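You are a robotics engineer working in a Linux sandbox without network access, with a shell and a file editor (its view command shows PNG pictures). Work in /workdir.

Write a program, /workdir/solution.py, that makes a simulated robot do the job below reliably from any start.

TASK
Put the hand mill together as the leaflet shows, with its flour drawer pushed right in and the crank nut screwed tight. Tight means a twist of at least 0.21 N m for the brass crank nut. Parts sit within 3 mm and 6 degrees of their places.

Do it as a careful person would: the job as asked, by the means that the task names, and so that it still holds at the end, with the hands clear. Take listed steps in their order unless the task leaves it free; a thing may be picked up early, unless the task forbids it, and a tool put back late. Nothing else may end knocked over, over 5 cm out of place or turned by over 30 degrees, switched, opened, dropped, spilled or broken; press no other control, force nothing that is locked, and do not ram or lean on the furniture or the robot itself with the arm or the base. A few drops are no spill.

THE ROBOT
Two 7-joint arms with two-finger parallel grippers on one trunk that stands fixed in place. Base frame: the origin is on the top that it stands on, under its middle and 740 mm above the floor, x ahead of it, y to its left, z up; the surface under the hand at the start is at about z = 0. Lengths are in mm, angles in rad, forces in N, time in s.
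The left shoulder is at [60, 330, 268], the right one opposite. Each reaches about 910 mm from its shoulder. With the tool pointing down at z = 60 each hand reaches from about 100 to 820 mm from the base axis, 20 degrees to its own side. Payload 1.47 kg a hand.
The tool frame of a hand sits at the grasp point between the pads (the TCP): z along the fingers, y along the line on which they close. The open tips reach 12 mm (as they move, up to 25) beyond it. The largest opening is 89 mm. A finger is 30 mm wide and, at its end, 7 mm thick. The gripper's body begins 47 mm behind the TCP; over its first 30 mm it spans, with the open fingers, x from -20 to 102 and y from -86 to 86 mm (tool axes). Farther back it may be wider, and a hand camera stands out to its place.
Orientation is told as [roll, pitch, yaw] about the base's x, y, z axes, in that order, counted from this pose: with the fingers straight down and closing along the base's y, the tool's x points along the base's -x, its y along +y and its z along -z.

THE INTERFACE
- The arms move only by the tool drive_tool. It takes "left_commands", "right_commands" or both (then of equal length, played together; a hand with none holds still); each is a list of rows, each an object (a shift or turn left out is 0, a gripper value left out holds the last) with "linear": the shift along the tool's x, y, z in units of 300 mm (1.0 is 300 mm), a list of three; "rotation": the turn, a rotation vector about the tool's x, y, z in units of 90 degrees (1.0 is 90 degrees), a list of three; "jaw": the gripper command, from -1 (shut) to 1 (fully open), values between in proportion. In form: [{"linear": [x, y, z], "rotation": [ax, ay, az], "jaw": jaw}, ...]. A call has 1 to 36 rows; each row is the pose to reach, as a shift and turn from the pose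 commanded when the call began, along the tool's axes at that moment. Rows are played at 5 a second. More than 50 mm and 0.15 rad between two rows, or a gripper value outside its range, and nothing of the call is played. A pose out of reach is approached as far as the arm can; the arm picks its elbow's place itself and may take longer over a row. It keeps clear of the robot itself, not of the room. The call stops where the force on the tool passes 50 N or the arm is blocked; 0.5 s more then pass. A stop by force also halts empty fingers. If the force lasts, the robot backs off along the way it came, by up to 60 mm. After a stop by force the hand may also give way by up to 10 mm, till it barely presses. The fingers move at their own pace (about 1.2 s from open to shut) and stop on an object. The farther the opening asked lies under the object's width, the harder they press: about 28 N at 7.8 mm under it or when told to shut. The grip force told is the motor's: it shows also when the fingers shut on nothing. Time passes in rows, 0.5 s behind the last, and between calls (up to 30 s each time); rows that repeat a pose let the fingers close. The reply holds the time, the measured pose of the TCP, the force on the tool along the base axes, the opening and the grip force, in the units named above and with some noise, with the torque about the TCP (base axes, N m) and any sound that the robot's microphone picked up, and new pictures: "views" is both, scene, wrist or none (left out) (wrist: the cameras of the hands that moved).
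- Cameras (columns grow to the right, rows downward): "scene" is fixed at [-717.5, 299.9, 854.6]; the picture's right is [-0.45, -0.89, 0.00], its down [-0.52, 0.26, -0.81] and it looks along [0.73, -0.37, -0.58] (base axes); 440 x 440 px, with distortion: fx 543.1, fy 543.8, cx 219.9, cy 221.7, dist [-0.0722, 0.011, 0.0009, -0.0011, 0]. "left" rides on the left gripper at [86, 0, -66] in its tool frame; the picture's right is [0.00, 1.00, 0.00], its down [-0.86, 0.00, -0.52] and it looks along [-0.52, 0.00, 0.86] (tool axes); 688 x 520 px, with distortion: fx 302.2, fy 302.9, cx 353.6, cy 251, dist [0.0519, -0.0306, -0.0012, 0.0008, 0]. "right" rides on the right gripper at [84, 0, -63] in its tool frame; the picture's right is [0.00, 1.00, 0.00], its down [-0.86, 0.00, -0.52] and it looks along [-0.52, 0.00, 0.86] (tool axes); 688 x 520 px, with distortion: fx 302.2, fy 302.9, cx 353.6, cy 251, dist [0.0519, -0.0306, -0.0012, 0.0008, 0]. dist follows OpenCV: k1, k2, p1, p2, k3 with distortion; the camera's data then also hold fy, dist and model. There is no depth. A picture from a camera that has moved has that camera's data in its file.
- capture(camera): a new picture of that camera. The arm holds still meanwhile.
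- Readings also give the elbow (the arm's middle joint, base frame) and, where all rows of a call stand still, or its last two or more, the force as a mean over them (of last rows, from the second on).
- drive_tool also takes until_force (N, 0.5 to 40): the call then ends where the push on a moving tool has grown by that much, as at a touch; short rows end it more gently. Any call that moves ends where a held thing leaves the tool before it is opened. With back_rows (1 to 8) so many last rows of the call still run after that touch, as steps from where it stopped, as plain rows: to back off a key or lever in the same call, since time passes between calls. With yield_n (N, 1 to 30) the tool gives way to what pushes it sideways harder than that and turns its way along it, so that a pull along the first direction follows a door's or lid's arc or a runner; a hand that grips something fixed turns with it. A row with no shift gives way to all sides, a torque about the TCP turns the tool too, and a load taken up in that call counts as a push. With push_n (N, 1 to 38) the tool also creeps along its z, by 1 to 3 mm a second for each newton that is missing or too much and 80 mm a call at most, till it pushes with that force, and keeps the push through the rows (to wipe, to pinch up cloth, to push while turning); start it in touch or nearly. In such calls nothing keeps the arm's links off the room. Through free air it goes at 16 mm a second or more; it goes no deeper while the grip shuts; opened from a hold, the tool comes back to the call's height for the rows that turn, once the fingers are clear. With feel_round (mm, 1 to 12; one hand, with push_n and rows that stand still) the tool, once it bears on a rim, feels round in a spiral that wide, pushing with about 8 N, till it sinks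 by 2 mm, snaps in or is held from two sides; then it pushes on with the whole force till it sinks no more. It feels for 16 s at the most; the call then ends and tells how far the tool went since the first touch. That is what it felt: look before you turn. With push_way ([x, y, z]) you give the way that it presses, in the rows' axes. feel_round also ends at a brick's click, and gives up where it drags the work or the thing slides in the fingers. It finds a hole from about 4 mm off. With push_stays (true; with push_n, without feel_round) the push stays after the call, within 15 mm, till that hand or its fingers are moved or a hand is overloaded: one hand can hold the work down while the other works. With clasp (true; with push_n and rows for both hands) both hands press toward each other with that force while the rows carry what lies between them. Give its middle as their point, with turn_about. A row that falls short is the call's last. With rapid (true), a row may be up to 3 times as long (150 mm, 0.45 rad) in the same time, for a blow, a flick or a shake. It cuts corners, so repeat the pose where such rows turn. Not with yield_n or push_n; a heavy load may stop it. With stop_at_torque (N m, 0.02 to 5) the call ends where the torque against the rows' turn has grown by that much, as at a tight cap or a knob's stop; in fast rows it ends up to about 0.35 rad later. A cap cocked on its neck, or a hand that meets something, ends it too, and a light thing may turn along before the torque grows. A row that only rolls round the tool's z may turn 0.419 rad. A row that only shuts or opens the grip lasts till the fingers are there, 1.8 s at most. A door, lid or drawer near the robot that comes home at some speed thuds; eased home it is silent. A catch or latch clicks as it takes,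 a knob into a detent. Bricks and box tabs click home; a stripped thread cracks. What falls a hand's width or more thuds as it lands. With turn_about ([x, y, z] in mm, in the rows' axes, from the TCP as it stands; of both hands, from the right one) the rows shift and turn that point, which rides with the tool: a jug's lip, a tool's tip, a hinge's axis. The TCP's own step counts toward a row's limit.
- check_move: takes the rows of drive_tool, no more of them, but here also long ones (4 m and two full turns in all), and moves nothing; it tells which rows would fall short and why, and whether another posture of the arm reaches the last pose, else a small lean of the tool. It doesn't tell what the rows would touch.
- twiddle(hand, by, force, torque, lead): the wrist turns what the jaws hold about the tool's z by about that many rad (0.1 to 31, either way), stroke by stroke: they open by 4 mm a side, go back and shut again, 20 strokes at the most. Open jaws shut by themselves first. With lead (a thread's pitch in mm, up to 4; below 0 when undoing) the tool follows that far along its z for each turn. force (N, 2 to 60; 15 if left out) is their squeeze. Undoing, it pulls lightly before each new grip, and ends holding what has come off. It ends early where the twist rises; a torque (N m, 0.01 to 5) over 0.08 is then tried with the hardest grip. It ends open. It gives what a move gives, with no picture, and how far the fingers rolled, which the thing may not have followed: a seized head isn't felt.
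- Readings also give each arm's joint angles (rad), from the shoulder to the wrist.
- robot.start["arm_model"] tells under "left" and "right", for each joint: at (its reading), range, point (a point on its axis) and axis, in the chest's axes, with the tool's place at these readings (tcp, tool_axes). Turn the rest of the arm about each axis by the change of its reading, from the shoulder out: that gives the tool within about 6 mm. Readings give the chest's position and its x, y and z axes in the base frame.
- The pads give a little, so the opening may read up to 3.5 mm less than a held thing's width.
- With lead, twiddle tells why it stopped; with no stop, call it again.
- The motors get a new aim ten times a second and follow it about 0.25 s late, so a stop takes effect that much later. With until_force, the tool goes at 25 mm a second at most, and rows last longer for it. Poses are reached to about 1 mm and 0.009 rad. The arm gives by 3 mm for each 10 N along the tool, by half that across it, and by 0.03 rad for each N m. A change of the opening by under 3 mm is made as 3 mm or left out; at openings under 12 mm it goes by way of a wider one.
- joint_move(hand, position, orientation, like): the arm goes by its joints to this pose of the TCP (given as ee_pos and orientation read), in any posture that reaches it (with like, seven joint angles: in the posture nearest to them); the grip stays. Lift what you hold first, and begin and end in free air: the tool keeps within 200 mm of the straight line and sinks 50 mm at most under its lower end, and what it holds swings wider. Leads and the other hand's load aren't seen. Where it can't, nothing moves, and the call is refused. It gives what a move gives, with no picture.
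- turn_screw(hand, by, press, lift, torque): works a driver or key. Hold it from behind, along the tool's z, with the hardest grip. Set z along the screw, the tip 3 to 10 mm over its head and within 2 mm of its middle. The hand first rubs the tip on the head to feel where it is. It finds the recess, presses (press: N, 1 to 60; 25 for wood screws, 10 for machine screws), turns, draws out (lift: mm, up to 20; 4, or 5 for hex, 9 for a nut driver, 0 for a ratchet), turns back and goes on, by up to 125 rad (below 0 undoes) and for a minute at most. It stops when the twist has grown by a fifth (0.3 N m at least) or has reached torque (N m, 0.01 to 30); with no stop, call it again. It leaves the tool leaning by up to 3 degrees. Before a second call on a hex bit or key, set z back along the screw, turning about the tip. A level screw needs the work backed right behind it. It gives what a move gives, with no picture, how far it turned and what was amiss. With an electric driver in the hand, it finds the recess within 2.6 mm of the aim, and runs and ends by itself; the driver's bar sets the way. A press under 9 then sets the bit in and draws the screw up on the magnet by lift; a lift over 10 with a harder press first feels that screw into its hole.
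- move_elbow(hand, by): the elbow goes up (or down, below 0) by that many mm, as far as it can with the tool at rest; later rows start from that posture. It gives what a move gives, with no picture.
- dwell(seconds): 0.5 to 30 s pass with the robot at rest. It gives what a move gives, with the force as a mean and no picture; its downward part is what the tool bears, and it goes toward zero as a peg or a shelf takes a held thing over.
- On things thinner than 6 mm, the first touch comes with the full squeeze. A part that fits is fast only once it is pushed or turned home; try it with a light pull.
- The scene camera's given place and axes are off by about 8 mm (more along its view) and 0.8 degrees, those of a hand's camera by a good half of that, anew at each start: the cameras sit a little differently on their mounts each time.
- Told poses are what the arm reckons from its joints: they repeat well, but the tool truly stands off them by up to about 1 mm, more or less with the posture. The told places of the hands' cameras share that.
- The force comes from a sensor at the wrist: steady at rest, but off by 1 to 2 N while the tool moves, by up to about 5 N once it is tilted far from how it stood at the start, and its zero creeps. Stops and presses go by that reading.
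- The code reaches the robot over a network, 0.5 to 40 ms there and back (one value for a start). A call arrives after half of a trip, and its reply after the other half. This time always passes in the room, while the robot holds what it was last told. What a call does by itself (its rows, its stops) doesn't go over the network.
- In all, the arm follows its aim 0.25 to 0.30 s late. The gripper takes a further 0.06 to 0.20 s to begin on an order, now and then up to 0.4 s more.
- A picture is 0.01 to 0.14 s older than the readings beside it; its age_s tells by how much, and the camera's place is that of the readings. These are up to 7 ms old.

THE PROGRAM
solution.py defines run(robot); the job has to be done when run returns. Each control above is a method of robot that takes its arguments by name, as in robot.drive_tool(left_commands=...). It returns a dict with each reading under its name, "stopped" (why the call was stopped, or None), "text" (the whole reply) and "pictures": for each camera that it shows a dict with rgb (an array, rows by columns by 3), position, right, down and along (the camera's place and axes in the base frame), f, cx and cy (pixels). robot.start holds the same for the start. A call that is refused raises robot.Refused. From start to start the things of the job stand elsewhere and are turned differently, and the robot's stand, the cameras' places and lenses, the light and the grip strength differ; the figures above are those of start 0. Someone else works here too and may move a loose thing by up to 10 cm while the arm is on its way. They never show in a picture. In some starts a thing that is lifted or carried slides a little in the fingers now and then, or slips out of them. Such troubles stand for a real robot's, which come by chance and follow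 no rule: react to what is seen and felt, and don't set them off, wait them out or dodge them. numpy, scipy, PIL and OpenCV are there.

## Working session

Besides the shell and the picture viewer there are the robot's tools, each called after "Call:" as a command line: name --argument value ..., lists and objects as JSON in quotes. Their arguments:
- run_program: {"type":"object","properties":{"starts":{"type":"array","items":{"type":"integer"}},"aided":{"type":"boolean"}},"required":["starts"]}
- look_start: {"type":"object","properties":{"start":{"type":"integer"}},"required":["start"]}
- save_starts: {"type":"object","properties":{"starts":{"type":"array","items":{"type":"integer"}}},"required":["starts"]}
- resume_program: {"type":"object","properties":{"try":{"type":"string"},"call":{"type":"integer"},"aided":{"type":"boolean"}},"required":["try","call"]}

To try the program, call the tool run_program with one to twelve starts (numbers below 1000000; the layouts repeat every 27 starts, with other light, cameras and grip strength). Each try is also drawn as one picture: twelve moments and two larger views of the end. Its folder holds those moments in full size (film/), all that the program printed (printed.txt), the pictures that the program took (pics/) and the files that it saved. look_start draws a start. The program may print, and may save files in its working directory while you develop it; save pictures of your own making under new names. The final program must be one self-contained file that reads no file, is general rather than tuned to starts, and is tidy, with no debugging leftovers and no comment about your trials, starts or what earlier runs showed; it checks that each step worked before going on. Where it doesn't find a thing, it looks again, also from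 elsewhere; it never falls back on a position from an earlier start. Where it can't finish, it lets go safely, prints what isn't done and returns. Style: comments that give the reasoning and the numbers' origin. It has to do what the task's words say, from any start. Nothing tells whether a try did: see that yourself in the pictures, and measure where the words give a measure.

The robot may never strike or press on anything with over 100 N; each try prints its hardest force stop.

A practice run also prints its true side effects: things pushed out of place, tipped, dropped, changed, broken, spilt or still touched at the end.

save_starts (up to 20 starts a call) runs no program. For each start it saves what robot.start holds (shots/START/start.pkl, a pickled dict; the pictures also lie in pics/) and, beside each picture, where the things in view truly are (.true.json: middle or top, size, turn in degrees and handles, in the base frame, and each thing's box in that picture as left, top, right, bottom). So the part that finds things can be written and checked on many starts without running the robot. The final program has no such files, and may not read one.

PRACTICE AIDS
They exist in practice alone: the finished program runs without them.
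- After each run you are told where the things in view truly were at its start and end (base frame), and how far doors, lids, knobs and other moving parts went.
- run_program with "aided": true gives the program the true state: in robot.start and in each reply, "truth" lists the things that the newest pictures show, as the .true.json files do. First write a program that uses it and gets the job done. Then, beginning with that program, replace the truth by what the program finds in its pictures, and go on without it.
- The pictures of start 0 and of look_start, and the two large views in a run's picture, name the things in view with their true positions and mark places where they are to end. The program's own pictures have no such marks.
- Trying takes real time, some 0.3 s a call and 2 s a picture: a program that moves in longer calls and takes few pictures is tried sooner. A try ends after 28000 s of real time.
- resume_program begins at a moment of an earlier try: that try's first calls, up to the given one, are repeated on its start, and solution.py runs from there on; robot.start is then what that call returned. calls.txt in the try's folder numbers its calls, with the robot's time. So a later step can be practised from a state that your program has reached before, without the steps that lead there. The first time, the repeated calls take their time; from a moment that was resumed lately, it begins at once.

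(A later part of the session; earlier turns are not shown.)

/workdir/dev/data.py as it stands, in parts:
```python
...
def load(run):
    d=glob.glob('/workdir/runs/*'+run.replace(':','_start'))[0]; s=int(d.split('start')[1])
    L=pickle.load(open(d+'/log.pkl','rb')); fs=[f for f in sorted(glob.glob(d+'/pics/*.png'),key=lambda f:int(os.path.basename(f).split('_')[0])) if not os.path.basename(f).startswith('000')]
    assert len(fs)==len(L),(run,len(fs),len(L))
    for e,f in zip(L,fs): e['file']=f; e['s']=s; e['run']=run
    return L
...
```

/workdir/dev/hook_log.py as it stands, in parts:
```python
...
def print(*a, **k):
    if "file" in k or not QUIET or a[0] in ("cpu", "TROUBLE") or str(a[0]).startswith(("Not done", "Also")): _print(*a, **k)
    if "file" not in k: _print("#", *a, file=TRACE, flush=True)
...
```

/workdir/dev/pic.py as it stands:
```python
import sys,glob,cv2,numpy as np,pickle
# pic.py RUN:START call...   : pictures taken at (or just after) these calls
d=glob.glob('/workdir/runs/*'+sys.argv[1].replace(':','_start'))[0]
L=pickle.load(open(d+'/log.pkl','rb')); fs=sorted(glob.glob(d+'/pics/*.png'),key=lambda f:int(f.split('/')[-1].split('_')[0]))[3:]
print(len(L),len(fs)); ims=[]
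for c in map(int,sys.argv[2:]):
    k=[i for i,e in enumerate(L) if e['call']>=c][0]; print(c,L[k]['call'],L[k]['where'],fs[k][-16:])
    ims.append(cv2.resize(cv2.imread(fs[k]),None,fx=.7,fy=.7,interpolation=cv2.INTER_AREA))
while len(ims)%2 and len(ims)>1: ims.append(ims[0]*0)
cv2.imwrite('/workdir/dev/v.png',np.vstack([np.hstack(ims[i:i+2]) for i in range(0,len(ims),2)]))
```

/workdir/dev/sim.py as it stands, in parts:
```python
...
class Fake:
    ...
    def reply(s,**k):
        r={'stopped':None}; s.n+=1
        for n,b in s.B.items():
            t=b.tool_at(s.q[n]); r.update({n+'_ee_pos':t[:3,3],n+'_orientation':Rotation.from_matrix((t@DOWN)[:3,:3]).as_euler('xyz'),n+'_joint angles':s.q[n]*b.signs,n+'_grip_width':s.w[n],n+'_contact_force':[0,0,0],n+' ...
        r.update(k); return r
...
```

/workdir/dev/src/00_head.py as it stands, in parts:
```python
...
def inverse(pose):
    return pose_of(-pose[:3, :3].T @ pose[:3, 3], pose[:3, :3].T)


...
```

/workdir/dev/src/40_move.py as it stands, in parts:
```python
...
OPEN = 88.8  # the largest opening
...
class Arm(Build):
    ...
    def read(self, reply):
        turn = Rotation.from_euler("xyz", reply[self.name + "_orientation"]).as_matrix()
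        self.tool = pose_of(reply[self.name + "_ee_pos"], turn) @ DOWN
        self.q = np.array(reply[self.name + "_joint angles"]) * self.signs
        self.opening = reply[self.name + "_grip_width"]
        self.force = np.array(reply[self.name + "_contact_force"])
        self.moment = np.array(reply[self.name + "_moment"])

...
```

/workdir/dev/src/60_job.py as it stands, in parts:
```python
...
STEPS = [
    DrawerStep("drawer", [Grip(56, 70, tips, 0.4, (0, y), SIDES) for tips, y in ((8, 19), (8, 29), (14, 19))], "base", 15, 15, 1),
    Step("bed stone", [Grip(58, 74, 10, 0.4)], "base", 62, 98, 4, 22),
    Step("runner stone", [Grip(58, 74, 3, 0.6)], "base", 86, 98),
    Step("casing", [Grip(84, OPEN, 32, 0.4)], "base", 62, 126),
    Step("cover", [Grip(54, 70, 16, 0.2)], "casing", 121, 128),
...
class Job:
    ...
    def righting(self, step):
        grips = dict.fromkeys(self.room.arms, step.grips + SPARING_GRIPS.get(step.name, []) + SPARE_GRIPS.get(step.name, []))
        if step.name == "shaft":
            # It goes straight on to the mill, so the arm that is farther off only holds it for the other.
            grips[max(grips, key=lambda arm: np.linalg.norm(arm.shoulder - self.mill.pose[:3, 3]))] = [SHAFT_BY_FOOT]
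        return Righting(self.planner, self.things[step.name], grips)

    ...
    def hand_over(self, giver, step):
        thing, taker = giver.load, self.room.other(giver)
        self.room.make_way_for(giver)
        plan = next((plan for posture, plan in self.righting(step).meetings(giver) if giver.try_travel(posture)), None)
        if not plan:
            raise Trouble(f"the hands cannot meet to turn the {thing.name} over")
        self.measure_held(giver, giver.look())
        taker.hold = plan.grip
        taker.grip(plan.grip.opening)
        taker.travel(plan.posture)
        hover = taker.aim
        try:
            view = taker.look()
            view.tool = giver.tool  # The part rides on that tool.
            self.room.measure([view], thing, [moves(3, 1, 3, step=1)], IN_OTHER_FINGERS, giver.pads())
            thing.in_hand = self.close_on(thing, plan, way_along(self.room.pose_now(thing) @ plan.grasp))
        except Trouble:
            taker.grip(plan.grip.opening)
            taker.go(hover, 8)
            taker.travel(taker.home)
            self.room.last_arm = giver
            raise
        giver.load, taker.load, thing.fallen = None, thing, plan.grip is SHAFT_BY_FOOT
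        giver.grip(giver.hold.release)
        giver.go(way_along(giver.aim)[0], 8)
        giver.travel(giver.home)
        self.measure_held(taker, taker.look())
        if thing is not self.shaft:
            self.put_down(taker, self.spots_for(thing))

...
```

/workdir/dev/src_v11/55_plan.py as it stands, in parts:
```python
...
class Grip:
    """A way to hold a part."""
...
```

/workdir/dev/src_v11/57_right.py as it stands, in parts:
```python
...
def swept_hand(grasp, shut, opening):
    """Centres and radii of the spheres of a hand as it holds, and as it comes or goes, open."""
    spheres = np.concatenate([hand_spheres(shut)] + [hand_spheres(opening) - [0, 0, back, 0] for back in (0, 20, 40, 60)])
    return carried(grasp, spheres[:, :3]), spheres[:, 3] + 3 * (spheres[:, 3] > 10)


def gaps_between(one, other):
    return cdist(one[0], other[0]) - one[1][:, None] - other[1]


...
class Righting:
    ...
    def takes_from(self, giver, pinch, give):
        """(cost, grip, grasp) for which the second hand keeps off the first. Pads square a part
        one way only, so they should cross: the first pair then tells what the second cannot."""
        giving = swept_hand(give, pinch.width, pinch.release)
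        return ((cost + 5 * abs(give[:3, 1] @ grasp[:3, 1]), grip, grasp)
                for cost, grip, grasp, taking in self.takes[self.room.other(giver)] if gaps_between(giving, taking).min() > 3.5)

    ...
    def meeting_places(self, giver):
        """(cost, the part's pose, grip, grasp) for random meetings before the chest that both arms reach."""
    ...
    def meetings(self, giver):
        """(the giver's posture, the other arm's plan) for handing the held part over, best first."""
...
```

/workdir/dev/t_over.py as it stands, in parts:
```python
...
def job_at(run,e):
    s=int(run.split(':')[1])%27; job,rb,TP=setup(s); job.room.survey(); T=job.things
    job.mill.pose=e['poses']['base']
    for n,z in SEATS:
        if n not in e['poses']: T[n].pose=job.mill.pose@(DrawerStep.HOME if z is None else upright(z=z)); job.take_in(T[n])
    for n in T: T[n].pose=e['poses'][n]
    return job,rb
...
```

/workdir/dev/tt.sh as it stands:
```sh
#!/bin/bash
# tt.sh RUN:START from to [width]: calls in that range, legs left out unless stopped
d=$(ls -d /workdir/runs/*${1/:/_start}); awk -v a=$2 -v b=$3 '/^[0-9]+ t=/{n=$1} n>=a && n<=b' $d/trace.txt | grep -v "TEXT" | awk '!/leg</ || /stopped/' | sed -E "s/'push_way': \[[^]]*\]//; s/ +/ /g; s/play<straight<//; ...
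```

Call:
run_program --starts '[0,1,2,3,4,5]' --aided true

```text
start 0: the program ran to its end; ended at 688 s after 449 calls; force stops 0; side effects: none; picture: runs/042_start0/film.png
truly, at the start (base frame, mm): hand mill base middle [188.0, -224.0, 49.0], turned -126.0 degrees; flour drawer middle [121.0, -39.0, 20.0], turned 40.0 degrees; grey bed stone middle [438.0, -379.0, 12.0], turned 70.0 degrees; beige runner stone middle [271.0, -491.0, 20.0], turned -160.0 degrees; stone casing middle [255.0, 48.0, 33.0], turned 15.0 degrees; mill cover middle [48.0, 123.0, 14.0], turned -52.0 degrees; blue hopper middle [540.0, -158.0, 30.0], turned -41.0 degrees; drive shaft middle [626.0, -238.0, 80.0], turned -46.0 degrees; mill crank middle [196.0, 176.0, 23.0], turned -118.0 degrees; brass crank nut middle [302.0, -117.0, 9.0], turned -77.0 degrees; mill leaflet middle [565.0, 83.0, 133.0], turned -44.0 degrees; shaft holder middle [626.0, -238.0, 20.0], turned -46.0 degrees
truly, at the end (base frame, mm): hand mill base middle [188.0, -224.0, 49.0], turned -126.0 degrees; flour drawer middle [163.0, -206.0, 35.0], turned -126.0 degrees; grey bed stone middle [205.0, -236.0, 74.0], turned 54.0 degrees; beige runner stone middle [378.0, -78.0, 20.0], turned 123.0 degrees; stone casing middle [204.0, -236.0, 95.0], turned 1.0 degrees; mill cover middle [48.0, 123.0, 14.0], turned -52.0 degrees; blue hopper middle [540.0, -158.0, 30.0], turned -41.0 degrees; drive shaft middle [626.0, -238.0, 80.0], turned -46.0 degrees; mill crank middle [196.0, 176.0, 23.0], turned -118.0 degrees; brass crank nut middle [302.0, -116.0, 9.0], turned -76.0 degrees
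TROUBLE will inject ['drawer', 'bed', 'runner', 'casing', 'cover'] kdir/runs/042_start0
TROUBLE drawer INJECTED 4 off, call 42
TROUBLE ->  drawer [  76. -146.    3.] err [1. 0. 1.] tilt 16/17 call 62
TROUBLE bed stone INJECTED 10 off, call 166
TROUBLE ->  bed stone [  38. -105.    0.] err [1. 1. 0.] tilt 0/0 call 185
TROUBLE runner stone INJECTED 45 off, call 259
TROUBLE ->  runner stone [ 250. -233.   77.] err [1. 1. 0.] tilt 31/31 call 277
TROUBLE casing INJECTED 18 off, call 315
TROUBLE ->  casing [ 200. -238.   97.] err [1. 1. 0.] tilt 47/48 call 334
TROUBLE casing the hands cannot meet to turn the casing over
TROUBLE casing there is no place to put the casing down
TROUBLE casing there is no place to put the casing down
TROUBLE casing there is no place to put the casing down
TROUBLE casing there is no place to put the casing down
TROUBLE casing there is no place to put the casing down
Not done: casing, cover, hopper, shaft, crank, nut (there is no place to put the casing down).
cpu 103 calls 449 pics 85 MB 461

start 1: the program ran to its end; ended at 689 s after 398 calls; force stops 0; side effects: none; picture: runs/042_start1/film.png
truly, at the start (base frame, mm): hand mill base middle [430.0, 124.0, 49.0], turned 52.0 degrees; flour drawer middle [301.0, 328.0, 20.0], turned -159.0 degrees; grey bed stone middle [357.0, -47.0, 12.0], turned -70.0 degrees; stone casing middle [598.0, 230.0, 33.0], turned 165.0 degrees; mill cover middle [478.0, 356.0, 14.0], turned -85.0 degrees; blue hopper middle [198.0, 106.0, 30.0], turned 66.0 degrees; drive shaft middle [134.0, -204.0, 80.0], turned -138.0 degrees; mill crank middle [599.0, 434.0, 23.0], turned -64.0 degrees; brass crank nut middle [251.0, -110.0, 9.0], turned 88.0 degrees; mill leaflet middle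 [570.0, -88.0, 133.0], turned -133.0 degrees
truly, at the end (base frame, mm): hand mill base middle [430.0, 124.0, 49.0], turned 52.0 degrees; flour drawer middle [454.0, 104.0, 35.0], turned 51.0 degrees; beige runner stone middle [415.0, 136.0, 106.0], turned -106.0 degrees; stone casing middle [415.0, 136.0, 95.0], turned 81.0 degrees; mill cover middle [595.0, 99.0, 69.0], turned -101.0 degrees; blue hopper middle [589.0, 105.0, 41.0], turned 111.0 degrees; drive shaft middle [553.0, 90.0, 7.0], turned 137.0 degrees; mill crank middle [599.0, 434.0, 23.0], turned -64.0 degrees; brass crank nut middle [251.0, -110.0, 9.0], turned 88.0 degrees
TROUBLE will inject ['hopper', 'shaft', 'crank', 'nut'] kdir/runs/042_start1
TROUBLE bed stone the fingers did not get round the bed stone
TROUBLE ->  bed stone [405. -11.   0.] err [1. 1. 0.] tilt 0/0 call 80
TROUBLE hopper INJECTED 4 off, call 206
TROUBLE ->  hopper [414. 136. 142.] err [-0.  1. -0.] tilt 16/17 call 232
TROUBLE shaft INJECTED 18 off, call 274
TROUBLE ->  shaft [135. 231.  33.] err [-430.  211.   12.] tilt 102/90 call 355
TROUBLE shaft no hand can get at the shaft
TROUBLE shaft no hand can get at the shaft
TROUBLE shaft no hand can get at the shaft
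TROUBLE shaft no hand can get at the shaft
TROUBLE shaft no hand can get at the shaft
Not done: shaft, crank, nut (no hand can get at the shaft).
cpu 106 calls 398 pics 99 MB 478

start 2: the program ran to its end; ended at 627 s after 384 calls; force stops 0; side effects: quern cover is still touched; picture: runs/042_start2/film.png
truly, at the start (base frame, mm): hand mill base middle [291.0, -352.0, 49.0], turned -21.0 degrees; flour drawer middle [332.0, -118.0, 20.0], turned 40.0 degrees; grey bed stone middle [522.0, -375.0, 12.0], turned 47.0 degrees; beige runner stone middle [429.0, -99.0, 20.0], turned 130.0 degrees; stone casing middle [381.0, 11.0, 33.0], turned -62.0 degrees; mill cover middle [137.0, -67.0, 14.0], turned -28.0 degrees; blue hopper middle [482.0, -252.0, 30.0], turned 116.0 degrees; drive shaft middle [649.0, -240.0, 80.0], turned -22.0 degrees; mill crank middle [360.0, 200.0, 23.0], turned -88.0 degrees; brass crank nut middle [637.0, -358.0, 9.0], turned -39.0 degrees; mill leaflet middle [674.0, -21.0, 133.0], turned -47.0 degrees; shaft holder middle [649.0, -240.0, 20.0], turned -22.0 degrees
truly, at the end (base frame, mm): hand mill base middle [291.0, -352.0, 49.0], turned -21.0 degrees; flour drawer middle [281.0, -380.0, 35.0], turned -21.0 degrees; beige runner stone middle [299.0, -333.0, 106.0], turned 114.0 degrees; stone casing middle [298.0, -333.0, 95.0], turned -138.0 degrees; mill cover middle [298.0, -332.0, 180.0], turned 175.0 degrees; blue hopper middle [493.0, -242.0, 30.0], turned 116.0 degrees; drive shaft middle [649.0, -240.0, 80.0], turned -22.0 degrees; mill crank middle [360.0, 200.0, 23.0], turned -88.0 degrees; brass crank nut middle [637.0, -358.0, 9.0], turned -39.0 degrees; shaft holder middle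 [649.0, -240.0, 20.0], turned -22.0 degrees
TROUBLE will inject ['drawer', 'bed', 'runner', 'casing', 'cover'] kdir/runs/042_start2
TROUBLE drawer INJECTED 18 off, call 39
TROUBLE ->  drawer [ 242. -476.    3.] err [-1. -0.  0.] tilt 19/19 call 65
TROUBLE bed stone INJECTED 30 off, call 116
TROUBLE ->  bed stone [ 333. -232.   29.] err [-1. -0. -0.] tilt 90/90 call 134
TROUBLE runner stone INJECTED 4 off, call 215
TROUBLE ->  runner stone [ 297. -333.   87.] err [-1. -0.  1.] tilt 0/0 call 225
TROUBLE casing INJECTED 10 off, call 244
TROUBLE ->  casing [ 432. -334.   42.] err [-1.  0.  1.] tilt 89/90 call 262
TROUBLE cover INJECTED 45 off, call 353
TROUBLE ->  cover [ 389. -543.    0.] err [-1. -1. -0.] tilt 0/0 call 372
<run_path>.SystemExit_
cpu 81 calls 384 pics 88 MB 454

start 3: the program ran to its end; ended at 649 s after 388 calls; force stops 0; side effects: none; picture: runs/042_start3/film.png
truly, at the start (base frame, mm): hand mill base middle [447.0, -132.0, 49.0], turned -135.0 degrees; flour drawer middle [137.0, -83.0, 20.0], turned -50.0 degrees; grey bed stone middle [424.0, -434.0, 12.0], turned 27.0 degrees; beige runner stone middle [332.0, -374.0, 20.0], turned 31.0 degrees; stone casing middle [336.0, 171.0, 33.0], turned 153.0 degrees; mill cover middle [234.0, -252.0, 14.0], turned -101.0 degrees; blue hopper middle [387.0, -268.0, 30.0], turned -129.0 degrees; drive shaft middle [590.0, -253.0, 80.0], turned -67.0 degrees; mill crank middle [241.0, 88.0, 23.0], turned 138.0 degrees; brass crank nut middle [571.0, -422.0, 9.0], turned 105.0 degrees; mill leaflet middle [617.0, 18.0, 133.0], turned -38.0 degrees; shaft holder middle [590.0, -253.0, 20.0], turned -67.0 degrees
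truly, at the end (base frame, mm): hand mill base middle [447.0, -132.0, 49.0], turned -135.0 degrees; flour drawer middle [425.0, -111.0, 35.0], turned -135.0 degrees; stone casing middle [460.0, -146.0, 95.0], turned 85.0 degrees; mill cover middle [460.0, -146.0, 135.0], turned -33.0 degrees; blue hopper middle [675.0, -168.0, 31.0], turned -1.0 degrees; drive shaft middle [588.0, -261.0, 15.0], turned -65.0 degrees; mill crank middle [241.0, 88.0, 23.0], turned 138.0 degrees; brass crank nut middle [571.0, -422.0, 9.0], turned 105.0 degrees
TROUBLE will inject ['hopper', 'shaft', 'crank', 'nut'] kdir/runs/042_start3
TROUBLE bed stone the fingers did not get round the bed stone
TROUBLE ->  bed stone [ 393. -483.    0.] err [0. 0. 0.] tilt 0/0 call 76
TROUBLE hopper INJECTED 45 off, call 197
TROUBLE ->  hopper [ 636. -193.   17.] err [1. 0. 1.] tilt 60/59 call 222
TROUBLE hopper no hand can get at the hopper
TROUBLE hopper no hand can get at the hopper
TROUBLE shaft INJECTED 18 off, call 328
TROUBLE ->  shaft [ 523. -291.   15.] err [ 0.  1. -0.] tilt 90/90 call 346
TROUBLE shaft no hand can get at the shaft
TROUBLE shaft no hand can get at the shaft
TROUBLE shaft no hand can get at the shaft
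TROUBLE shaft no hand can get at the shaft
TROUBLE shaft no hand can get at the shaft
Not done: shaft, crank, nut (no hand can get at the shaft).
cpu 100 calls 388 pics 94 MB 468

start 4: the program ran to its end; ended at 1037 s after 676 calls; force stops 0; side effects: quern cover is still touched; picture: runs/042_start4/film.png
truly, at the start (base frame, mm): hand mill base middle [403.0, -144.0, 49.0], turned -40.0 degrees; flour drawer middle [220.0, -302.0, 20.0], turned 167.0 degrees; grey bed stone middle [596.0, -458.0, 12.0], turned -130.0 degrees; beige runner stone middle [479.0, -392.0, 20.0], turned -79.0 degrees; stone casing middle [350.0, 31.0, 33.0], turned 81.0 degrees; mill cover middle [239.0, -45.0, 14.0], turned -76.0 degrees; blue hopper middle [621.0, -251.0, 30.0], turned -75.0 degrees; drive shaft middle [723.0, -341.0, 80.0], turned -24.0 degrees; mill crank middle [315.0, 258.0, 23.0], turned 99.0 degrees; brass crank nut middle [428.0, -303.0, 9.0], turned -16.0 degrees; mill leaflet middle [613.0, 49.0, 133.0], turned -48.0 degrees
truly, at the end (base frame, mm): hand mill base middle [403.0, -144.0, 49.0], turned -40.0 degrees; flour drawer middle [384.0, -167.0, 35.0], turned -40.0 degrees; beige runner stone middle [416.0, -129.0, 106.0], turned -159.0 degrees; stone casing middle [416.0, -129.0, 95.0], turned 82.0 degrees; mill cover middle [417.0, -128.0, 178.0], turned -131.0 degrees; blue hopper middle [631.0, -252.0, 30.0], turned -77.0 degrees; drive shaft middle [723.0, -341.0, 80.0], turned -24.0 degrees; mill crank middle [315.0, 258.0, 23.0], turned 99.0 degrees; brass crank nut middle [428.0, -306.0, 9.0], turned -18.0 degrees; mill leaflet middle [613.0, 49.0, 133.0], turned -48.0 degrees; shaft holder middle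 [723.0, -341.0, 20.0], turned -24.0 degrees
TROUBLE will inject ['drawer', 'bed', 'runner', 'casing', 'cover'] kdir/runs/042_start4
TROUBLE drawer INJECTED 10 off, call 48
TROUBLE ->  drawer [ 311. -232.    3.] err [ 0.  1. -0.] tilt 20/21 call 66
TROUBLE bed stone the bed stone slipped out of the fingers
TROUBLE ->  bed stone [ 596. -458.    0.] err [ 0. -0.  0.] tilt 0/0 call 134
TROUBLE bed stone INJECTED 18 off, call 153
TROUBLE ->  bed stone [ 425. -142.   90.] err [ 1.  0. -1.] tilt 90/90 call 171
TROUBLE bed stone the bed stone does not go in
TROUBLE bed stone there is no place to put the bed stone down
TROUBLE bed stone the bed stone slipped out of the fingers
TROUBLE ->  bed stone [ 200. -147.    0.] err [ 0. -0.  0.] tilt 0/0 call 435
TROUBLE runner stone INJECTED 45 off, call 485
TROUBLE ->  runner stone [ 587. -253.   28.] err [ 0. -0. -1.] tilt 91/90 call 503
TROUBLE casing INJECTED 4 off, call 560
TROUBLE ->  casing [ 416. -129.   62.] err [ 0. -0. -0.] tilt 0/0 call 570
TROUBLE cover INJECTED 45 off, call 587
TROUBLE ->  cover [ 473. -242.   28.] err [ 1.  0. -0.] tilt 177/177 call 605
<run_path>.SystemExit_
cpu 143 calls 676 pics 134 MB 474

start 5: the program ran to its end; ended at 1511 s after 968 calls; force stops 0; side effects: quern crank was dropped, not set down; quern hopper was dropped, not set down; quern shaft was dropped, not set down; picture: runs/042_start5/film.png
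truly, at the start (base frame, mm): hand mill base middle [393.0, -355.0, 49.0], turned 53.0 degrees; flour drawer middle [365.0, -145.0, 20.0], turned 141.0 degrees; grey bed stone middle [621.0, -371.0, 12.0], turned 1.0 degrees; beige runner stone middle [223.0, -299.0, 20.0], turned -69.0 degrees; stone casing middle [332.0, 29.0, 33.0], turned 50.0 degrees; mill cover middle [105.0, 110.0, 14.0], turned 9.0 degrees; blue hopper middle [552.0, -268.0, 30.0], turned -43.0 degrees; drive shaft middle [707.0, -301.0, 80.0], turned -59.0 degrees; mill crank middle [258.0, 254.0, 23.0], turned -56.0 degrees; brass crank nut middle [476.0, -176.0, 9.0], turned -67.0 degrees; mill leaflet middle [623.0, 28.0, 133.0], turned -44.0 degrees
truly, at the end (base frame, mm): hand mill base middle [393.0, -355.0, 49.0], turned 53.0 degrees; flour drawer middle [416.0, -373.0, 35.0], turned 53.0 degrees; stone casing middle [377.0, -343.0, 95.0], turned -11.0 degrees; mill cover middle [377.0, -343.0, 135.0], turned -50.0 degrees; blue hopper middle [473.0, -126.0, 38.0], turned -5.0 degrees; drive shaft middle [379.0, -343.0, 182.0], turned -126.0 degrees; mill crank middle [385.0, -348.0, 251.0], turned -37.0 degrees; brass crank nut middle [477.0, -176.0, 9.0], turned -67.0 degrees
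TROUBLE will inject ['hopper', 'shaft', 'crank', 'nut'] kdir/runs/042_start5
TROUBLE hopper INJECTED 30 off, call 195
TROUBLE ->  hopper [ 524. -225.   60.] err [-1.  1. -0.] tilt 180/180 call 213
TROUBLE shaft INJECTED 18 off, call 306
TROUBLE ->  shaft [ 409. -291.   74.] err [-0.  1.  0.] tilt 120/119 call 320
TROUBLE crank INJECTED 45 off, call 399
TROUBLE ->  crank [ 161. -440.   13.] err [-1.  0.  0.] tilt 82/83 call 417
TROUBLE crank the mill is not where it was
TROUBLE ->  base [ 376. -341.    0.] err [-1.  1.  0.] tilt 0/0 call 530
TROUBLE nut the nut is not where it was
TROUBLE ->  nut [ 477. -175.    0.] err [-0.  1. -0.] tilt 0/0 call 631
TROUBLE nut the fingers did not get round the nut
TROUBLE ->  nut [ 476. -175.    0.] err [-1.  1. -0.] tilt 0/0 call 751
TROUBLE nut the nut is not where it was
TROUBLE ->  nut [ 477. -175.    0.] err [-0.  1. -0.] tilt 0/0 call 852
TROUBLE nut the fingers did not get round the nut
TROUBLE ->  nut [ 476. -175.    0.] err [-1.  1. -0.] tilt 0/0 call 884
TROUBLE nut the fingers did not get round the nut
TROUBLE ->  nut [ 476. -175.    0.] err [-1.  1. -0.] tilt 0/0 call 924
TROUBLE nut the fingers did not get round the nut
TROUBLE ->  nut [ 477. -174.    0.] err [-0.  2. -0.] tilt 0/0 call 955
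TROUBLE nut the fingers did not get round the nut
Not done: nut (the fingers did not get round the nut).
cpu 242 calls 968 pics 311 MB 600
```

```bash
cd /workdir/dev; ./tt.sh 042:0 334 449 150 | grep -v "^# m" | head -40; python3 pic.py 042:0 326 340 350 362
```

```text
335 r play<grip<pick<fetch 1 aim [ 220.4 -240. 259.1] off [0.5 0.4 0.4] [-1. 2. 2.] F [-0.3 0. 0. ] M [ 0. -0.04 0.01] w 88.8 
338 r go<close_on 1 aim [ 231.6 -227.5 183.5] off [ 0.6 0.1 -0. ] [ 0. -1. 3.] F [0.8 0.8 0.3] M [-0.09 0.07 0.06] w 88.8 
339 r close_on<pick 19  aim [ 184. -243.3 127.7] off [-0.1 0.1 0.7] [ 0. -1. 3.] F [0.8 0.7 0.2] M [-0.06 0.1 0.05] w 88.8 
340 r play<grip<close_on<pick 1 aim [ 184. -243.3 127.7] off [-0. 0.1 0.3] [ 0. -1. 3.] F [1. 0.6 0.6] M [-0.06 0.09 0.05] w 83.5 
341 r go<pick 10 aim [ 231.6 -227.5 183.5] off [-0.7 0.1 -0.1] [ 0. -1. 3.] F [ 0.9 0.7 -0.8] M [-0.07 0.09 0.06] w 82.8 
# TROUBLE casing the hands cannot meet to turn the casing over
343 r play<rise<recover<_recover2 4  aim [ 231.6 -227.5 228.5] off [-0.1 0.4 -0.5] [0. 1. 3.] F [ 0.6 0.6 -0.6] M [-0.06 0.05 0.05] w 82.8 
# [352] joint_move REFUSED it found no way there; nothing moved
356 r go<put_down 1 aim [ 178.1 -231.4 174.7] off [ 0.2 0.4 -0.1] [ 4. 0. -1.] F [ 0.2 0.6 -1.7] M [-0.13 0.04 -0.02] w 82.8 
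357 r put_down<recover 9  aim [ 178.1 -231.4 139.7] off [-3.4 2.5 -3.9] [ 2. -4. -4.] F [-0.6 1. -0.9] M [-0.17 0.09 -0.03] w 82.8 stopped in row 9 (r
358 r go<put_down 4 aim [ 178.1 -231.4 174.7] off [-0. 0.5 -0.7] [-1. 5. 4.] F [ 0.2 0.8 -1.8] M [-0.15 0.03 -0.01] w 82.8 
# TROUBLE casing there is no place to put the casing down
359 r play<rise<recover<_recover2 6  aim [ 178.1 -231.4 234.7] off [0.4 0.8 0. ] [-2. 5. 4.] F [ 0.3 0.8 -1.9] M [-0.17 0.03 -0.02] w 82.8 
# [360] joint_move REFUSED it found no way there; nothing moved
# [367] joint_move REFUSED it found no way there; nothing moved
# [368] joint_move REFUSED it found no way there; nothing moved
# [369] joint_move REFUSED it found no way there; nothing moved
# [370] joint_move REFUSED it found no way there; nothing moved
# [371] joint_move REFUSED it found no way there; nothing moved
# [372] joint_move REFUSED it found no way there; nothing moved
# [373] joint_move REFUSED it found no way there; nothing moved
# [374] joint_move REFUSED it found no way there; nothing moved
# [375] joint_move REFUSED it found no way there; nothing moved
382 r go<put_down 1 aim [ 186.1 -241.9 179.3] off [-0.3 -0. 0.5] [ 1. -4. 0.] F [ 0.3 0.2 -1. ] M [-0.02 0.04 0.02] w 82.8 
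383 r put_down<recover 9  aim [ 186.1 -241.9 144.3] off [-3. 0.1 -5.1] [-2. -6. -1.] F [-0.3 -0.2 0.8] M [-0.09 0.09 0.04] w 82.8 stopped in row 9 (ri
384 r go<put_down 4 aim [ 186.1 -241.9 179.3] off [ 0. 0.2 -0.4] [-0. 3. -2.] F [ 0.5 0.3 -1.1] M [-0.03 0.07 0.02] w 82.8 
# TROUBLE casing there is no place to put the casing down
385 r play<rise<recover<_recover2 5  aim [ 186.1 -241.9 239.3] off [-0.2 -0.5 -0.4] [-0. 5. -2.] F [ 0.3 0.4 -1. ] M [-0.05 0.04 0.03] w 82.8 
394 r go<put_down 1 aim [ 179. -229.5 175.5] off [ 0.1 -0.3 0.5] [-1. 1. 3.] F [ 0.3 0.7 -1.9] M [-0.15 0.04 -0.02] w 82.8 
395 r put_down<recover 9  aim [ 179. -229.5 140.5] off [-3.4 3.6 -5.2] [2. 0. 4.] F [ 0.1 1.1 -0.3] M [-0.17 0.04 -0.01] w 82.8 stopped in row 9 (righ
396 r go<put_down 4 aim [ 179. -229.5 175.5] off [ 0.7 -0.5 0. ] [-3. -3. 0.] F [ 0.3 0.7 -2. ] M [-0.16 0.04 -0.02] w 82.8 
# TROUBLE casing there is no place to put the casing down
397 r play<rise<recover<_recover2 5  aim [ 179. -229.5 235.5] off [-0.4 0.2 0.5] [-1. -3. 0.] F [ 0.3 0.7 -1.8] M [-0.15 0.05 -0.03] w 82.8 
# [398] joint_move REFUSED it found no way there; nothing moved
# [405] joint_move REFUSED it found no way there; nothing moved
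# [406] joint_move REFUSED it found no way there; nothing moved
# [407] joint_move REFUSED it found no way there; nothing moved
# [408] joint_move REFUSED it found no way there; nothing moved
# [409] joint_move REFUSED it found no way there; nothing moved
# [410] joint_move REFUSED it found no way there; nothing moved
85 85
326 328 look_round cs/368_right.png
340 342 pick cs/383_right.png
350 351 look_round cs/393_right.png
362 362 look_round cs/404_right.png
```

View /workdir/dev/v.png

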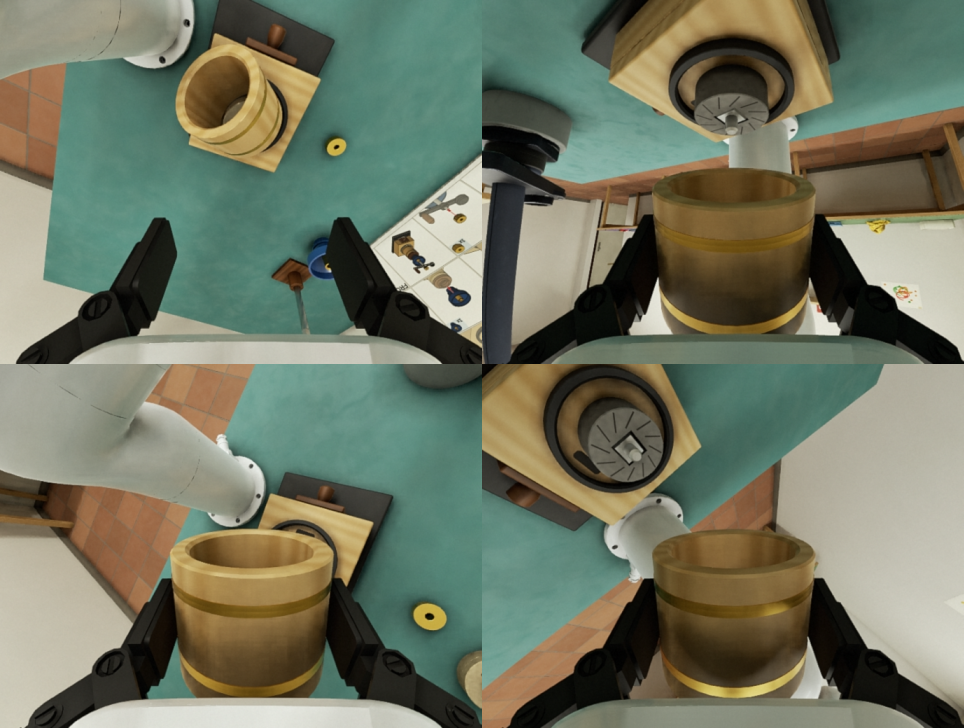

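```bash
cd /workdir/dev; ./tt.sh 042:0 276 316 170 | head -50; python3 pic.py 042:0 284 296 300 304
```

```text
# found runner stone [ 250. -233. 77.] err [1. 1. 0.] tilt 31/31
# TROUBLE -> runner stone [ 250. -233. 77.] err [1. 1. 0.] tilt 31/31 call 277
# plan runner stone (np.float64(2.9), 'right', np.float64(0.2), array([ 1.07, -0.56, -0.68, 2.59, -0.2 , 1.33, -2.63])) False
278 r play<grip<pick<fetch 1 aim [ 259.9 -239.6 233.6] off [-0.3 0.1 0.2] [-3. 1. 2.] F [-0.4 0. -0.2] M [ 0. -0.05 0.01] w 74.0 
# m check runner stone 0.86 [-0.3 0.2 -0.2] [-0. -0.01 0. ]
281 r go<close_on 1 aim [ 285.4 -230.2 172.4] off [ 0.7 -0.2 0.1] [-1. -3. -0.] F [0.2 0.2 0.1] M [-0.03 0.02 0.03] w 74.0 
282 r close_on<pick 19  aim [ 260. -232.3 101.8] off [-0.3 0.3 0.1] [-1. -2. -0.] F [0.1 0.2 0.1] M [-0.03 0.02 0.03] w 74.0 
283 r play<grip<close_on<pick 1 aim [ 260. -232.3 101.8] off [-0.3 0.4 0.1] [-1. -3. 2.] F [0.1 0.5 0.5] M [-0.04 0.02 0.03] w 57.6 
284 r go<pick 10 aim [ 285.4 -230.2 172.4] off [-0.1 -0. 0.3] [-1. -3. -0.] F [ 0.3 0.5 -1.8] M [-0.06 0.02 0.02] w 57.6 
# m measure_held runner stone 0.65 [-0.2 0.6 0.4] [ 0. 0. -0.01]
# m measure_held runner stone 0.74 [0. 0. 0.] [-0. -0.01 -0. ]
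# m check base 0.97 [ 0.1 -0.3 -0.4] [-0. 0. -0.]
288 r go<lower_home 1 aim [ 208.1 -233.3 158. ] off [-0.2 -0.1 -0.1] [-3. -4. -1.] F [ 0. 0.3 -2. ] M [-0.03 0. 0.02] w 57.6 
289 r lower_home<fit_part 8  aim [ 208.1 -233.3 129. ] off [-0.5 0. -0.2] [ 0. 2. -3.] F [ 0. 0.4 -2.2] M [-0.06 0. 0.02] w 57.6 
290 r lower<lower_home 17  aim [ 208.1 -233.3 108.8] off [ -3.2 0.3 -13. ] [ 2. 2. -3.] F [ 0.1 0.3 -2.2] M [-0.04 0.01 0.02] w 57.6 stopped in row 9 (right hand): touch 
# m measure_held runner stone 0.77 [ 0.2 -0.1 -0.1] [-0. 0. -0.]
# runner stone short 9.2 [ 0.1 0.3 -2.2]
292 r play<press<coax<lower_home 10 {'push_n': 8, , 'yield_n': 2} aim [ 207.7 -233.8 122.2] off [1.5 0.1 8.7] [2. 1. 2.] F [0.6 1.1 5.2] M [-0.03 0.04 0.06] w 57.6 
293 r lower<lower_home 4  aim [ 207.6 -234. 109. ] off [-1. 0.1 -4.3] [-2. -0. -1.] F [ 0.4 0.4 -0.3] M [-0.01 0.02 0.01] w 57.6 stopped in row 4 (right hand): touch 
# m measure_held runner stone 0.77 [-0.1 0. 0.1] [-0. -0. -0.]
# runner stone short 0.4 [ 0.4 0.4 -0.3]
295 r play<grip<let_go<fit_part 1 aim [ 207.5 -234.2 113.4] off [-1.6 -0.4 0.4] [-4. -6. 1.] F [-0.1 0.2 0.1] M [-0.04 -0.02 0.02] w 66.8 
296 r go<let_go 4 aim [ 207.5 -234.2 158.4] off [-1.4 -1.1 -0.1] [-4. -4. 1.] F [-0.3 0.2 -0.1] M [-0.03 -0.03 0.02] w 66.8 
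# m check base 0.94 [-0.1 -0.1 -0.3] [-0. 0. 0.]
# m fit_part runner stone 0.82 [1. 0.2 0.4] [-0. -0. -0.01]
# runner stone sits [ 0.2 -0.51 86.39 0. 0. -2.76]
# plan casing (np.float64(2.7), 'right', np.float64(0.2), array([ 1.21, 0.16, -0.07, 2.19, -0.09, 0.98, -0.38])) False
298 r play<grip<pick<fetch 1 aim [ 207.5 -234.2 158.4] off [-1.2 -1.2 0.1] [-4. -6. 1.] F [-0.2 0.3 0. ] M [-0.04 -0.02 0.03] w 88.8 
# m check casing 0.98 [ 0.5 -0.5 -0.3] [-0. -0. -0.]
302 r go<close_on 1 aim [256.4 50.5 110. ] off [0.2 0.6 0.5] [-3. 1. -4.] F [-0.2 0.3 -0.3] M [-0.05 -0.02 0.02] w 88.8 
303 r close_on<pick 16  aim [256.4 50.5 48.6] off [0.3 0.1 0.4] [-3. 1. -4.] F [-0.2 0.2 -0.1] M [-0.04 -0.02 0.03] w 88.8 
304 r play<grip<close_on<pick 1 aim [256.4 50.5 48.6] off [0.4 0. 0.1] [-1. 1. -4.] F [-0.2 0.4 0.2] M [-0.01 0.01 0.02] w 83.2 
305 r go<pick 8 aim [256.4 50.5 110. ] off [-0.1 -0.5 0. ] [-1. 1. -4.] F [-0.3 0.1 -1.4] M [-0.03 -0.02 0.02] w 83.2 
# m measure_held casing 0.8 [-0.8 0.6 0. ] [ 0. -0.01 -0. ]
313 r _take_aim2<lower_home 3 aim [ 192.4 -242.7 218.7] off [-0.2 -0. 0.2] [-1. 2. 2.] F [ 0. 0.2 -1. ] M [-0.03 0.03 0.02] w 83.2 
314 r play<grip<_take_aim2<lower_home 1 aim [ 192.4 -242.7 218.7] off [-0.2 -0. 0.2] [-1. -0. 2.] F [0. 0.3 0. ] M [-0.04 0.02 0.02] w 88.8 
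# TROUBLE casing INJECTED 18 off, call 315
316 r play<grip<recover<_recover2 1 aim [ 192.4 -242.7 218.7] off [-0.2 -0. 0.3] [-1. -0. 2.] F [0. 0.2 0. ] M [-0.03 0.02 0.02] w 88.8 
85 85
284 285 pick cs/323_right.png
296 297 fit_part cs/336_right.png
300 301 pick cs/340_right.png
304 306 pick cs/345_right.png
```

```bash
cd /workdir/dev; export OMP_NUM_THREADS=1 OPENBLAS_NUM_THREADS=1; cat > t_m2.py <<'EOF'
from t_over import *
L=load('042:0'); e=[e for e in L if e['call']==342][0]; e2=[e for e in L if e['call']>342][0]
job,rb=job_at('042:0',e); th=job.things['casing']; step=STEPS[3]
for a in job.room.arms: rb.q[a.name]=e['q'][a.name]; rb.w[a.name]=e['opening'][a.name]
for a in job.room.arms: a.read(rb.reply()); a.aim=a.tool
arm=job.room.arms[0]; arm.load=th; th.fallen=True; arm.hold=Grip(84,OPEN,0,0)
for ih in (e['load'][1],e2['load'][1]):
    th.in_hand=ih; R=job.righting(step); print(inverse(ih))
    print('takes',len(list(R.takes_from(arm,arm.hold,inverse(ih)))),'places',len(R.meeting_places(arm)),'meetings',len(list(islice(R.meetings(arm),3))))
    giving=swept_hand(inverse(ih),84,OPEN); print(sorted(round(gaps_between(giving,t[3]).min(),1) for t in R.takes[job.room.arms[1]])[-5:])
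EOF
python3 t_m2.py; ./tt.sh 042:1 274 360 150 | grep "^#" | head -20; python3 pic.py 042:1 277 340 349 353
```

```text
[[ -0.    -0.3    0.96 -11.1 ]
 [ -0.     0.96   0.3   -3.44]
 [ -1.    -0.    -0.    33.04]
 [  0.     0.     0.     1.  ]]
takes 2 places 80 meetings 3
[np.float64(2.8), np.float64(3.0), np.float64(3.0), np.float64(3.9), np.float64(3.9)]
[[ -0.31  -0.3    0.9  -13.85]
 [ -0.1    0.96   0.28  -4.96]
 [ -0.95  -0.    -0.32  35.06]
 [  0.     0.     0.     1.  ]]
takes 0 places 0 meetings 0
[np.float64(-1.8), np.float64(-0.9), np.float64(-0.9), np.float64(1.3), np.float64(1.3)]
# found shaft [135. 231. 33.] err [-430. 211. 12.] tilt 102/90
# TROUBLE -> shaft [135. 231. 33.] err [-430. 211. 12.] tilt 102/90 call 355
# plan shaft None None
# TROUBLE shaft no hand can get at the shaft
99 99
277 278 look_round cs/317_right.png
340 341 look_round ics/384_left.png
349 349 look_round ics/392_left.png
353 353 look_round ics/396_left.png
```

View /workdir/dev/v.png

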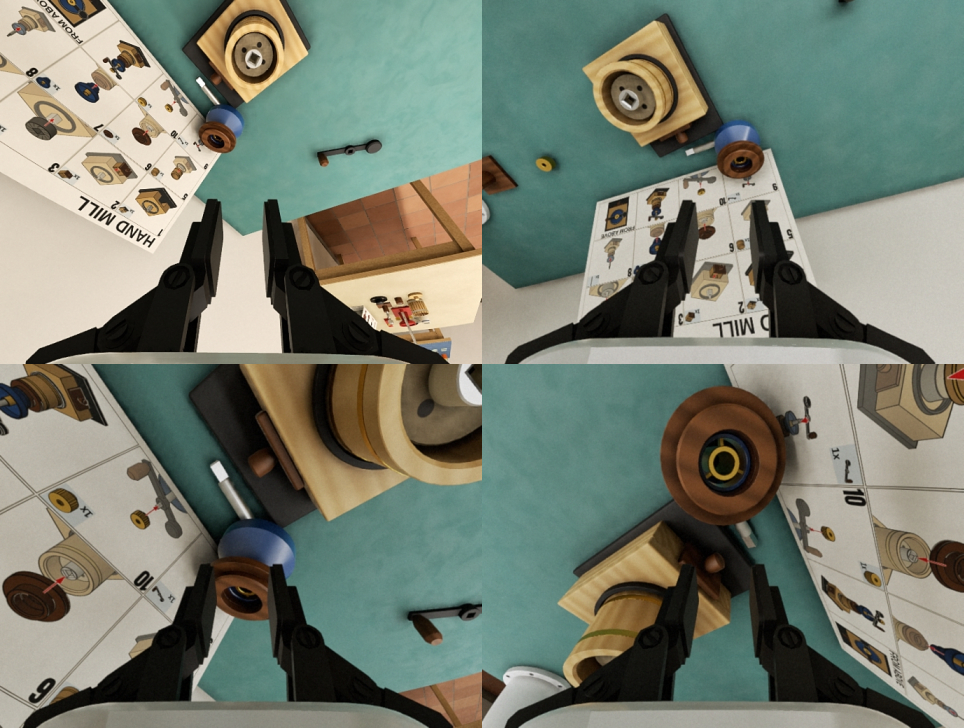

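```bash
cd /workdir/dev; ./tt.sh 042:4 171 300 140 | grep -v "grip<" | grep -E "^#|stopped" | head -40; echo; ./tt.sh 042:3 222 300 140 | grep -E "^# (plan|TROUBLE|found)" | cut -c1-100; python3 pic.py 042:4 166 176 255 265
```

```text
# m check bed stone 0.85 [-0. 0. 0.5] [ 0. -0.02 -0.01]
# m measure_held bed stone 0.0 [0. 0. 0.] [0. 0. 0.]
# m measure_held bed stone 0.0 [0. 0. 0.] [0. 0. 0.]
# m measure_held bed stone 0.0 [0. 0. 0.] [0. 0. 0.]
# m measure_held bed stone 0.0 [0. 0. 0.] [0. 0. 0.]
# m check base 0.93 [ 0.3 -0.2 0. ] [-0. 0. -0.]
188 r lower<lower_home 36  aim [ 416.5 -128.9 105.9] off [ -0.2 0.1 -42.6] [0. 0. 0.] F [-0.2 0.3 0.4] M [-0.02 0.02 0.01] w 57.2 stopped in
# m measure_held bed stone 0.0 [0. 0. 0.] [0. 0. 0.]
# m measure_held bed stone 0.0 [0. 0. 0.] [0. 0. 0.]
# bed stone short 55.2 [-0.2 0.3 0.4]
# m measure_held bed stone 0.0 [0. 0. 0.] [0. 0. 0.]
# m measure_held bed stone 0.0 [0. 0. 0.] [0. 0. 0.]
# m check base 0.93 [ 0. -0. -0.] [-0. 0. 0.]
193 r lower_home<fit_part 4  aim [ 416.8 -129.4 133.2] off [ 0.2 0.1 -15.1] [-1. -1. 0.] F [-0.3 0.2 0.2] M [-0.05 0.04 0. ] w 57.2 stopped 
194 r lower<lower_home 36  aim [ 417.1 -129.4 105.8] off [ -0. -0. -42.5] [0. 0. 0.] F [-0.1 0.2 0.2] M [-0.05 0.03 0. ] w 57.2 stopped in r
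# m measure_held bed stone 0.0 [0. 0. 0.] [0. 0. 0.]
# m measure_held bed stone 0.0 [0. 0. 0.] [0. 0. 0.]
# bed stone short 55.1 [-0.1 0.2 0.2]
197 r lower<lower_home 23  aim [ 402.5 -134. 89.1] off [ -2.1 -0.2 -27.5] [0. 0. 0.] F [-0.2 0.3 0.2] M [-0.05 0.01 0.02] w 57.2 stopped in 
# m measure_held bed stone 0.0 [0. 0. 0.] [0. 0. 0.]
# m measure_held bed stone 0.0 [0. 0. 0.] [0. 0. 0.]
# bed stone short 23.6 [-0.2 0.3 0.2]
201 r lower<lower_home 23  aim [ 402.2 -133.9 89.1] off [ -2. -0.4 -27.4] [-1. -5. 2.] F [0.2 0.2 1. ] M [ 0. -0.01 0.01] w 57.2 stopped in 
# m measure_held bed stone 0.0 [0. 0. 0.] [0. 0. 0.]
# m measure_held bed stone 0.0 [0. 0. 0.] [0. 0. 0.]
# bed stone short 23.5 [0.2 0.2 1. ]
# m measure_held bed stone 0.0 [0. 0. 0.] [0. 0. 0.]
# m measure_held bed stone 0.0 [0. 0. 0.] [0. 0. 0.]
# m check base 0.92 [ 0.2 -0. -0.1] [-0. -0. -0.]
206 r lower_home<fit_part 4  aim [ 413.9 -132.5 133.1] off [-1.6 0.8 -7. ] [-3. 0. 4.] F [-1. -0.4 -0.6] M [-0.02 0.03 0.01] w 57.2 stopped 
207 r lower<lower_home 36  aim [ 412.9 -134. 97.4] off [ -0.1 0. -42.7] [0. 0. 0.] F [-1. -0.6 0. ] M [-0.05 0.07 0.01] w 57.2 stopped in ro
# m measure_held bed stone 0.0 [0. 0. 0.] [0. 0. 0.]
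# m measure_held bed stone 0.0 [0. 0. 0.] [0. 0. 0.]
# bed stone short 47.0 [-1. -0.6 0. ]
210 r lower<lower_home 24  aim [ 403.7 -137.8 89.1] off [ -0.7 -0.7 -28.1] [0. 0. 0.] F [-0.4 0. 0.1] M [0. 0.01 0.01] w 57.2 stopped in row
# m measure_held bed stone 0.0 [0. 0. 0.] [0. 0. 0.]
# m measure_held bed stone 0.0 [0. 0. 0.] [0. 0. 0.]
# bed stone short 24.1 [-0.4 0. 0.1]
214 r lower<lower_home 24  aim [ 403.5 -137.9 89.1] off [ -1.1 -0.6 -28. ] [0. 2. 1.] F [-0.4 0.3 0.9] M [-0.01 -0.01 0.01] w 57.2 stopped i
# m measure_held bed stone 0.0 [0. 0. 0.] [0. 0. 0.]

# plan hopper None None
# TROUBLE hopper no hand can get at the hopper
# plan hopper (np.float64(3.2), 'right', np.float64(1.31), array([ 0.17, 0.82, -0.02, 1.17, 0.15, 1.
# plan hopper (np.float64(0.7), 'right', np.float64(0.0), array([ 0.99, -0.32, 0.03, 2.69, 0.01, 0.7
134 134
166 167 look_round cs/194_right.png
176 180 pick cs/209_right.png
255 258 put_down cs/292_right.png
265 266 put_down cs/300_right.png
```

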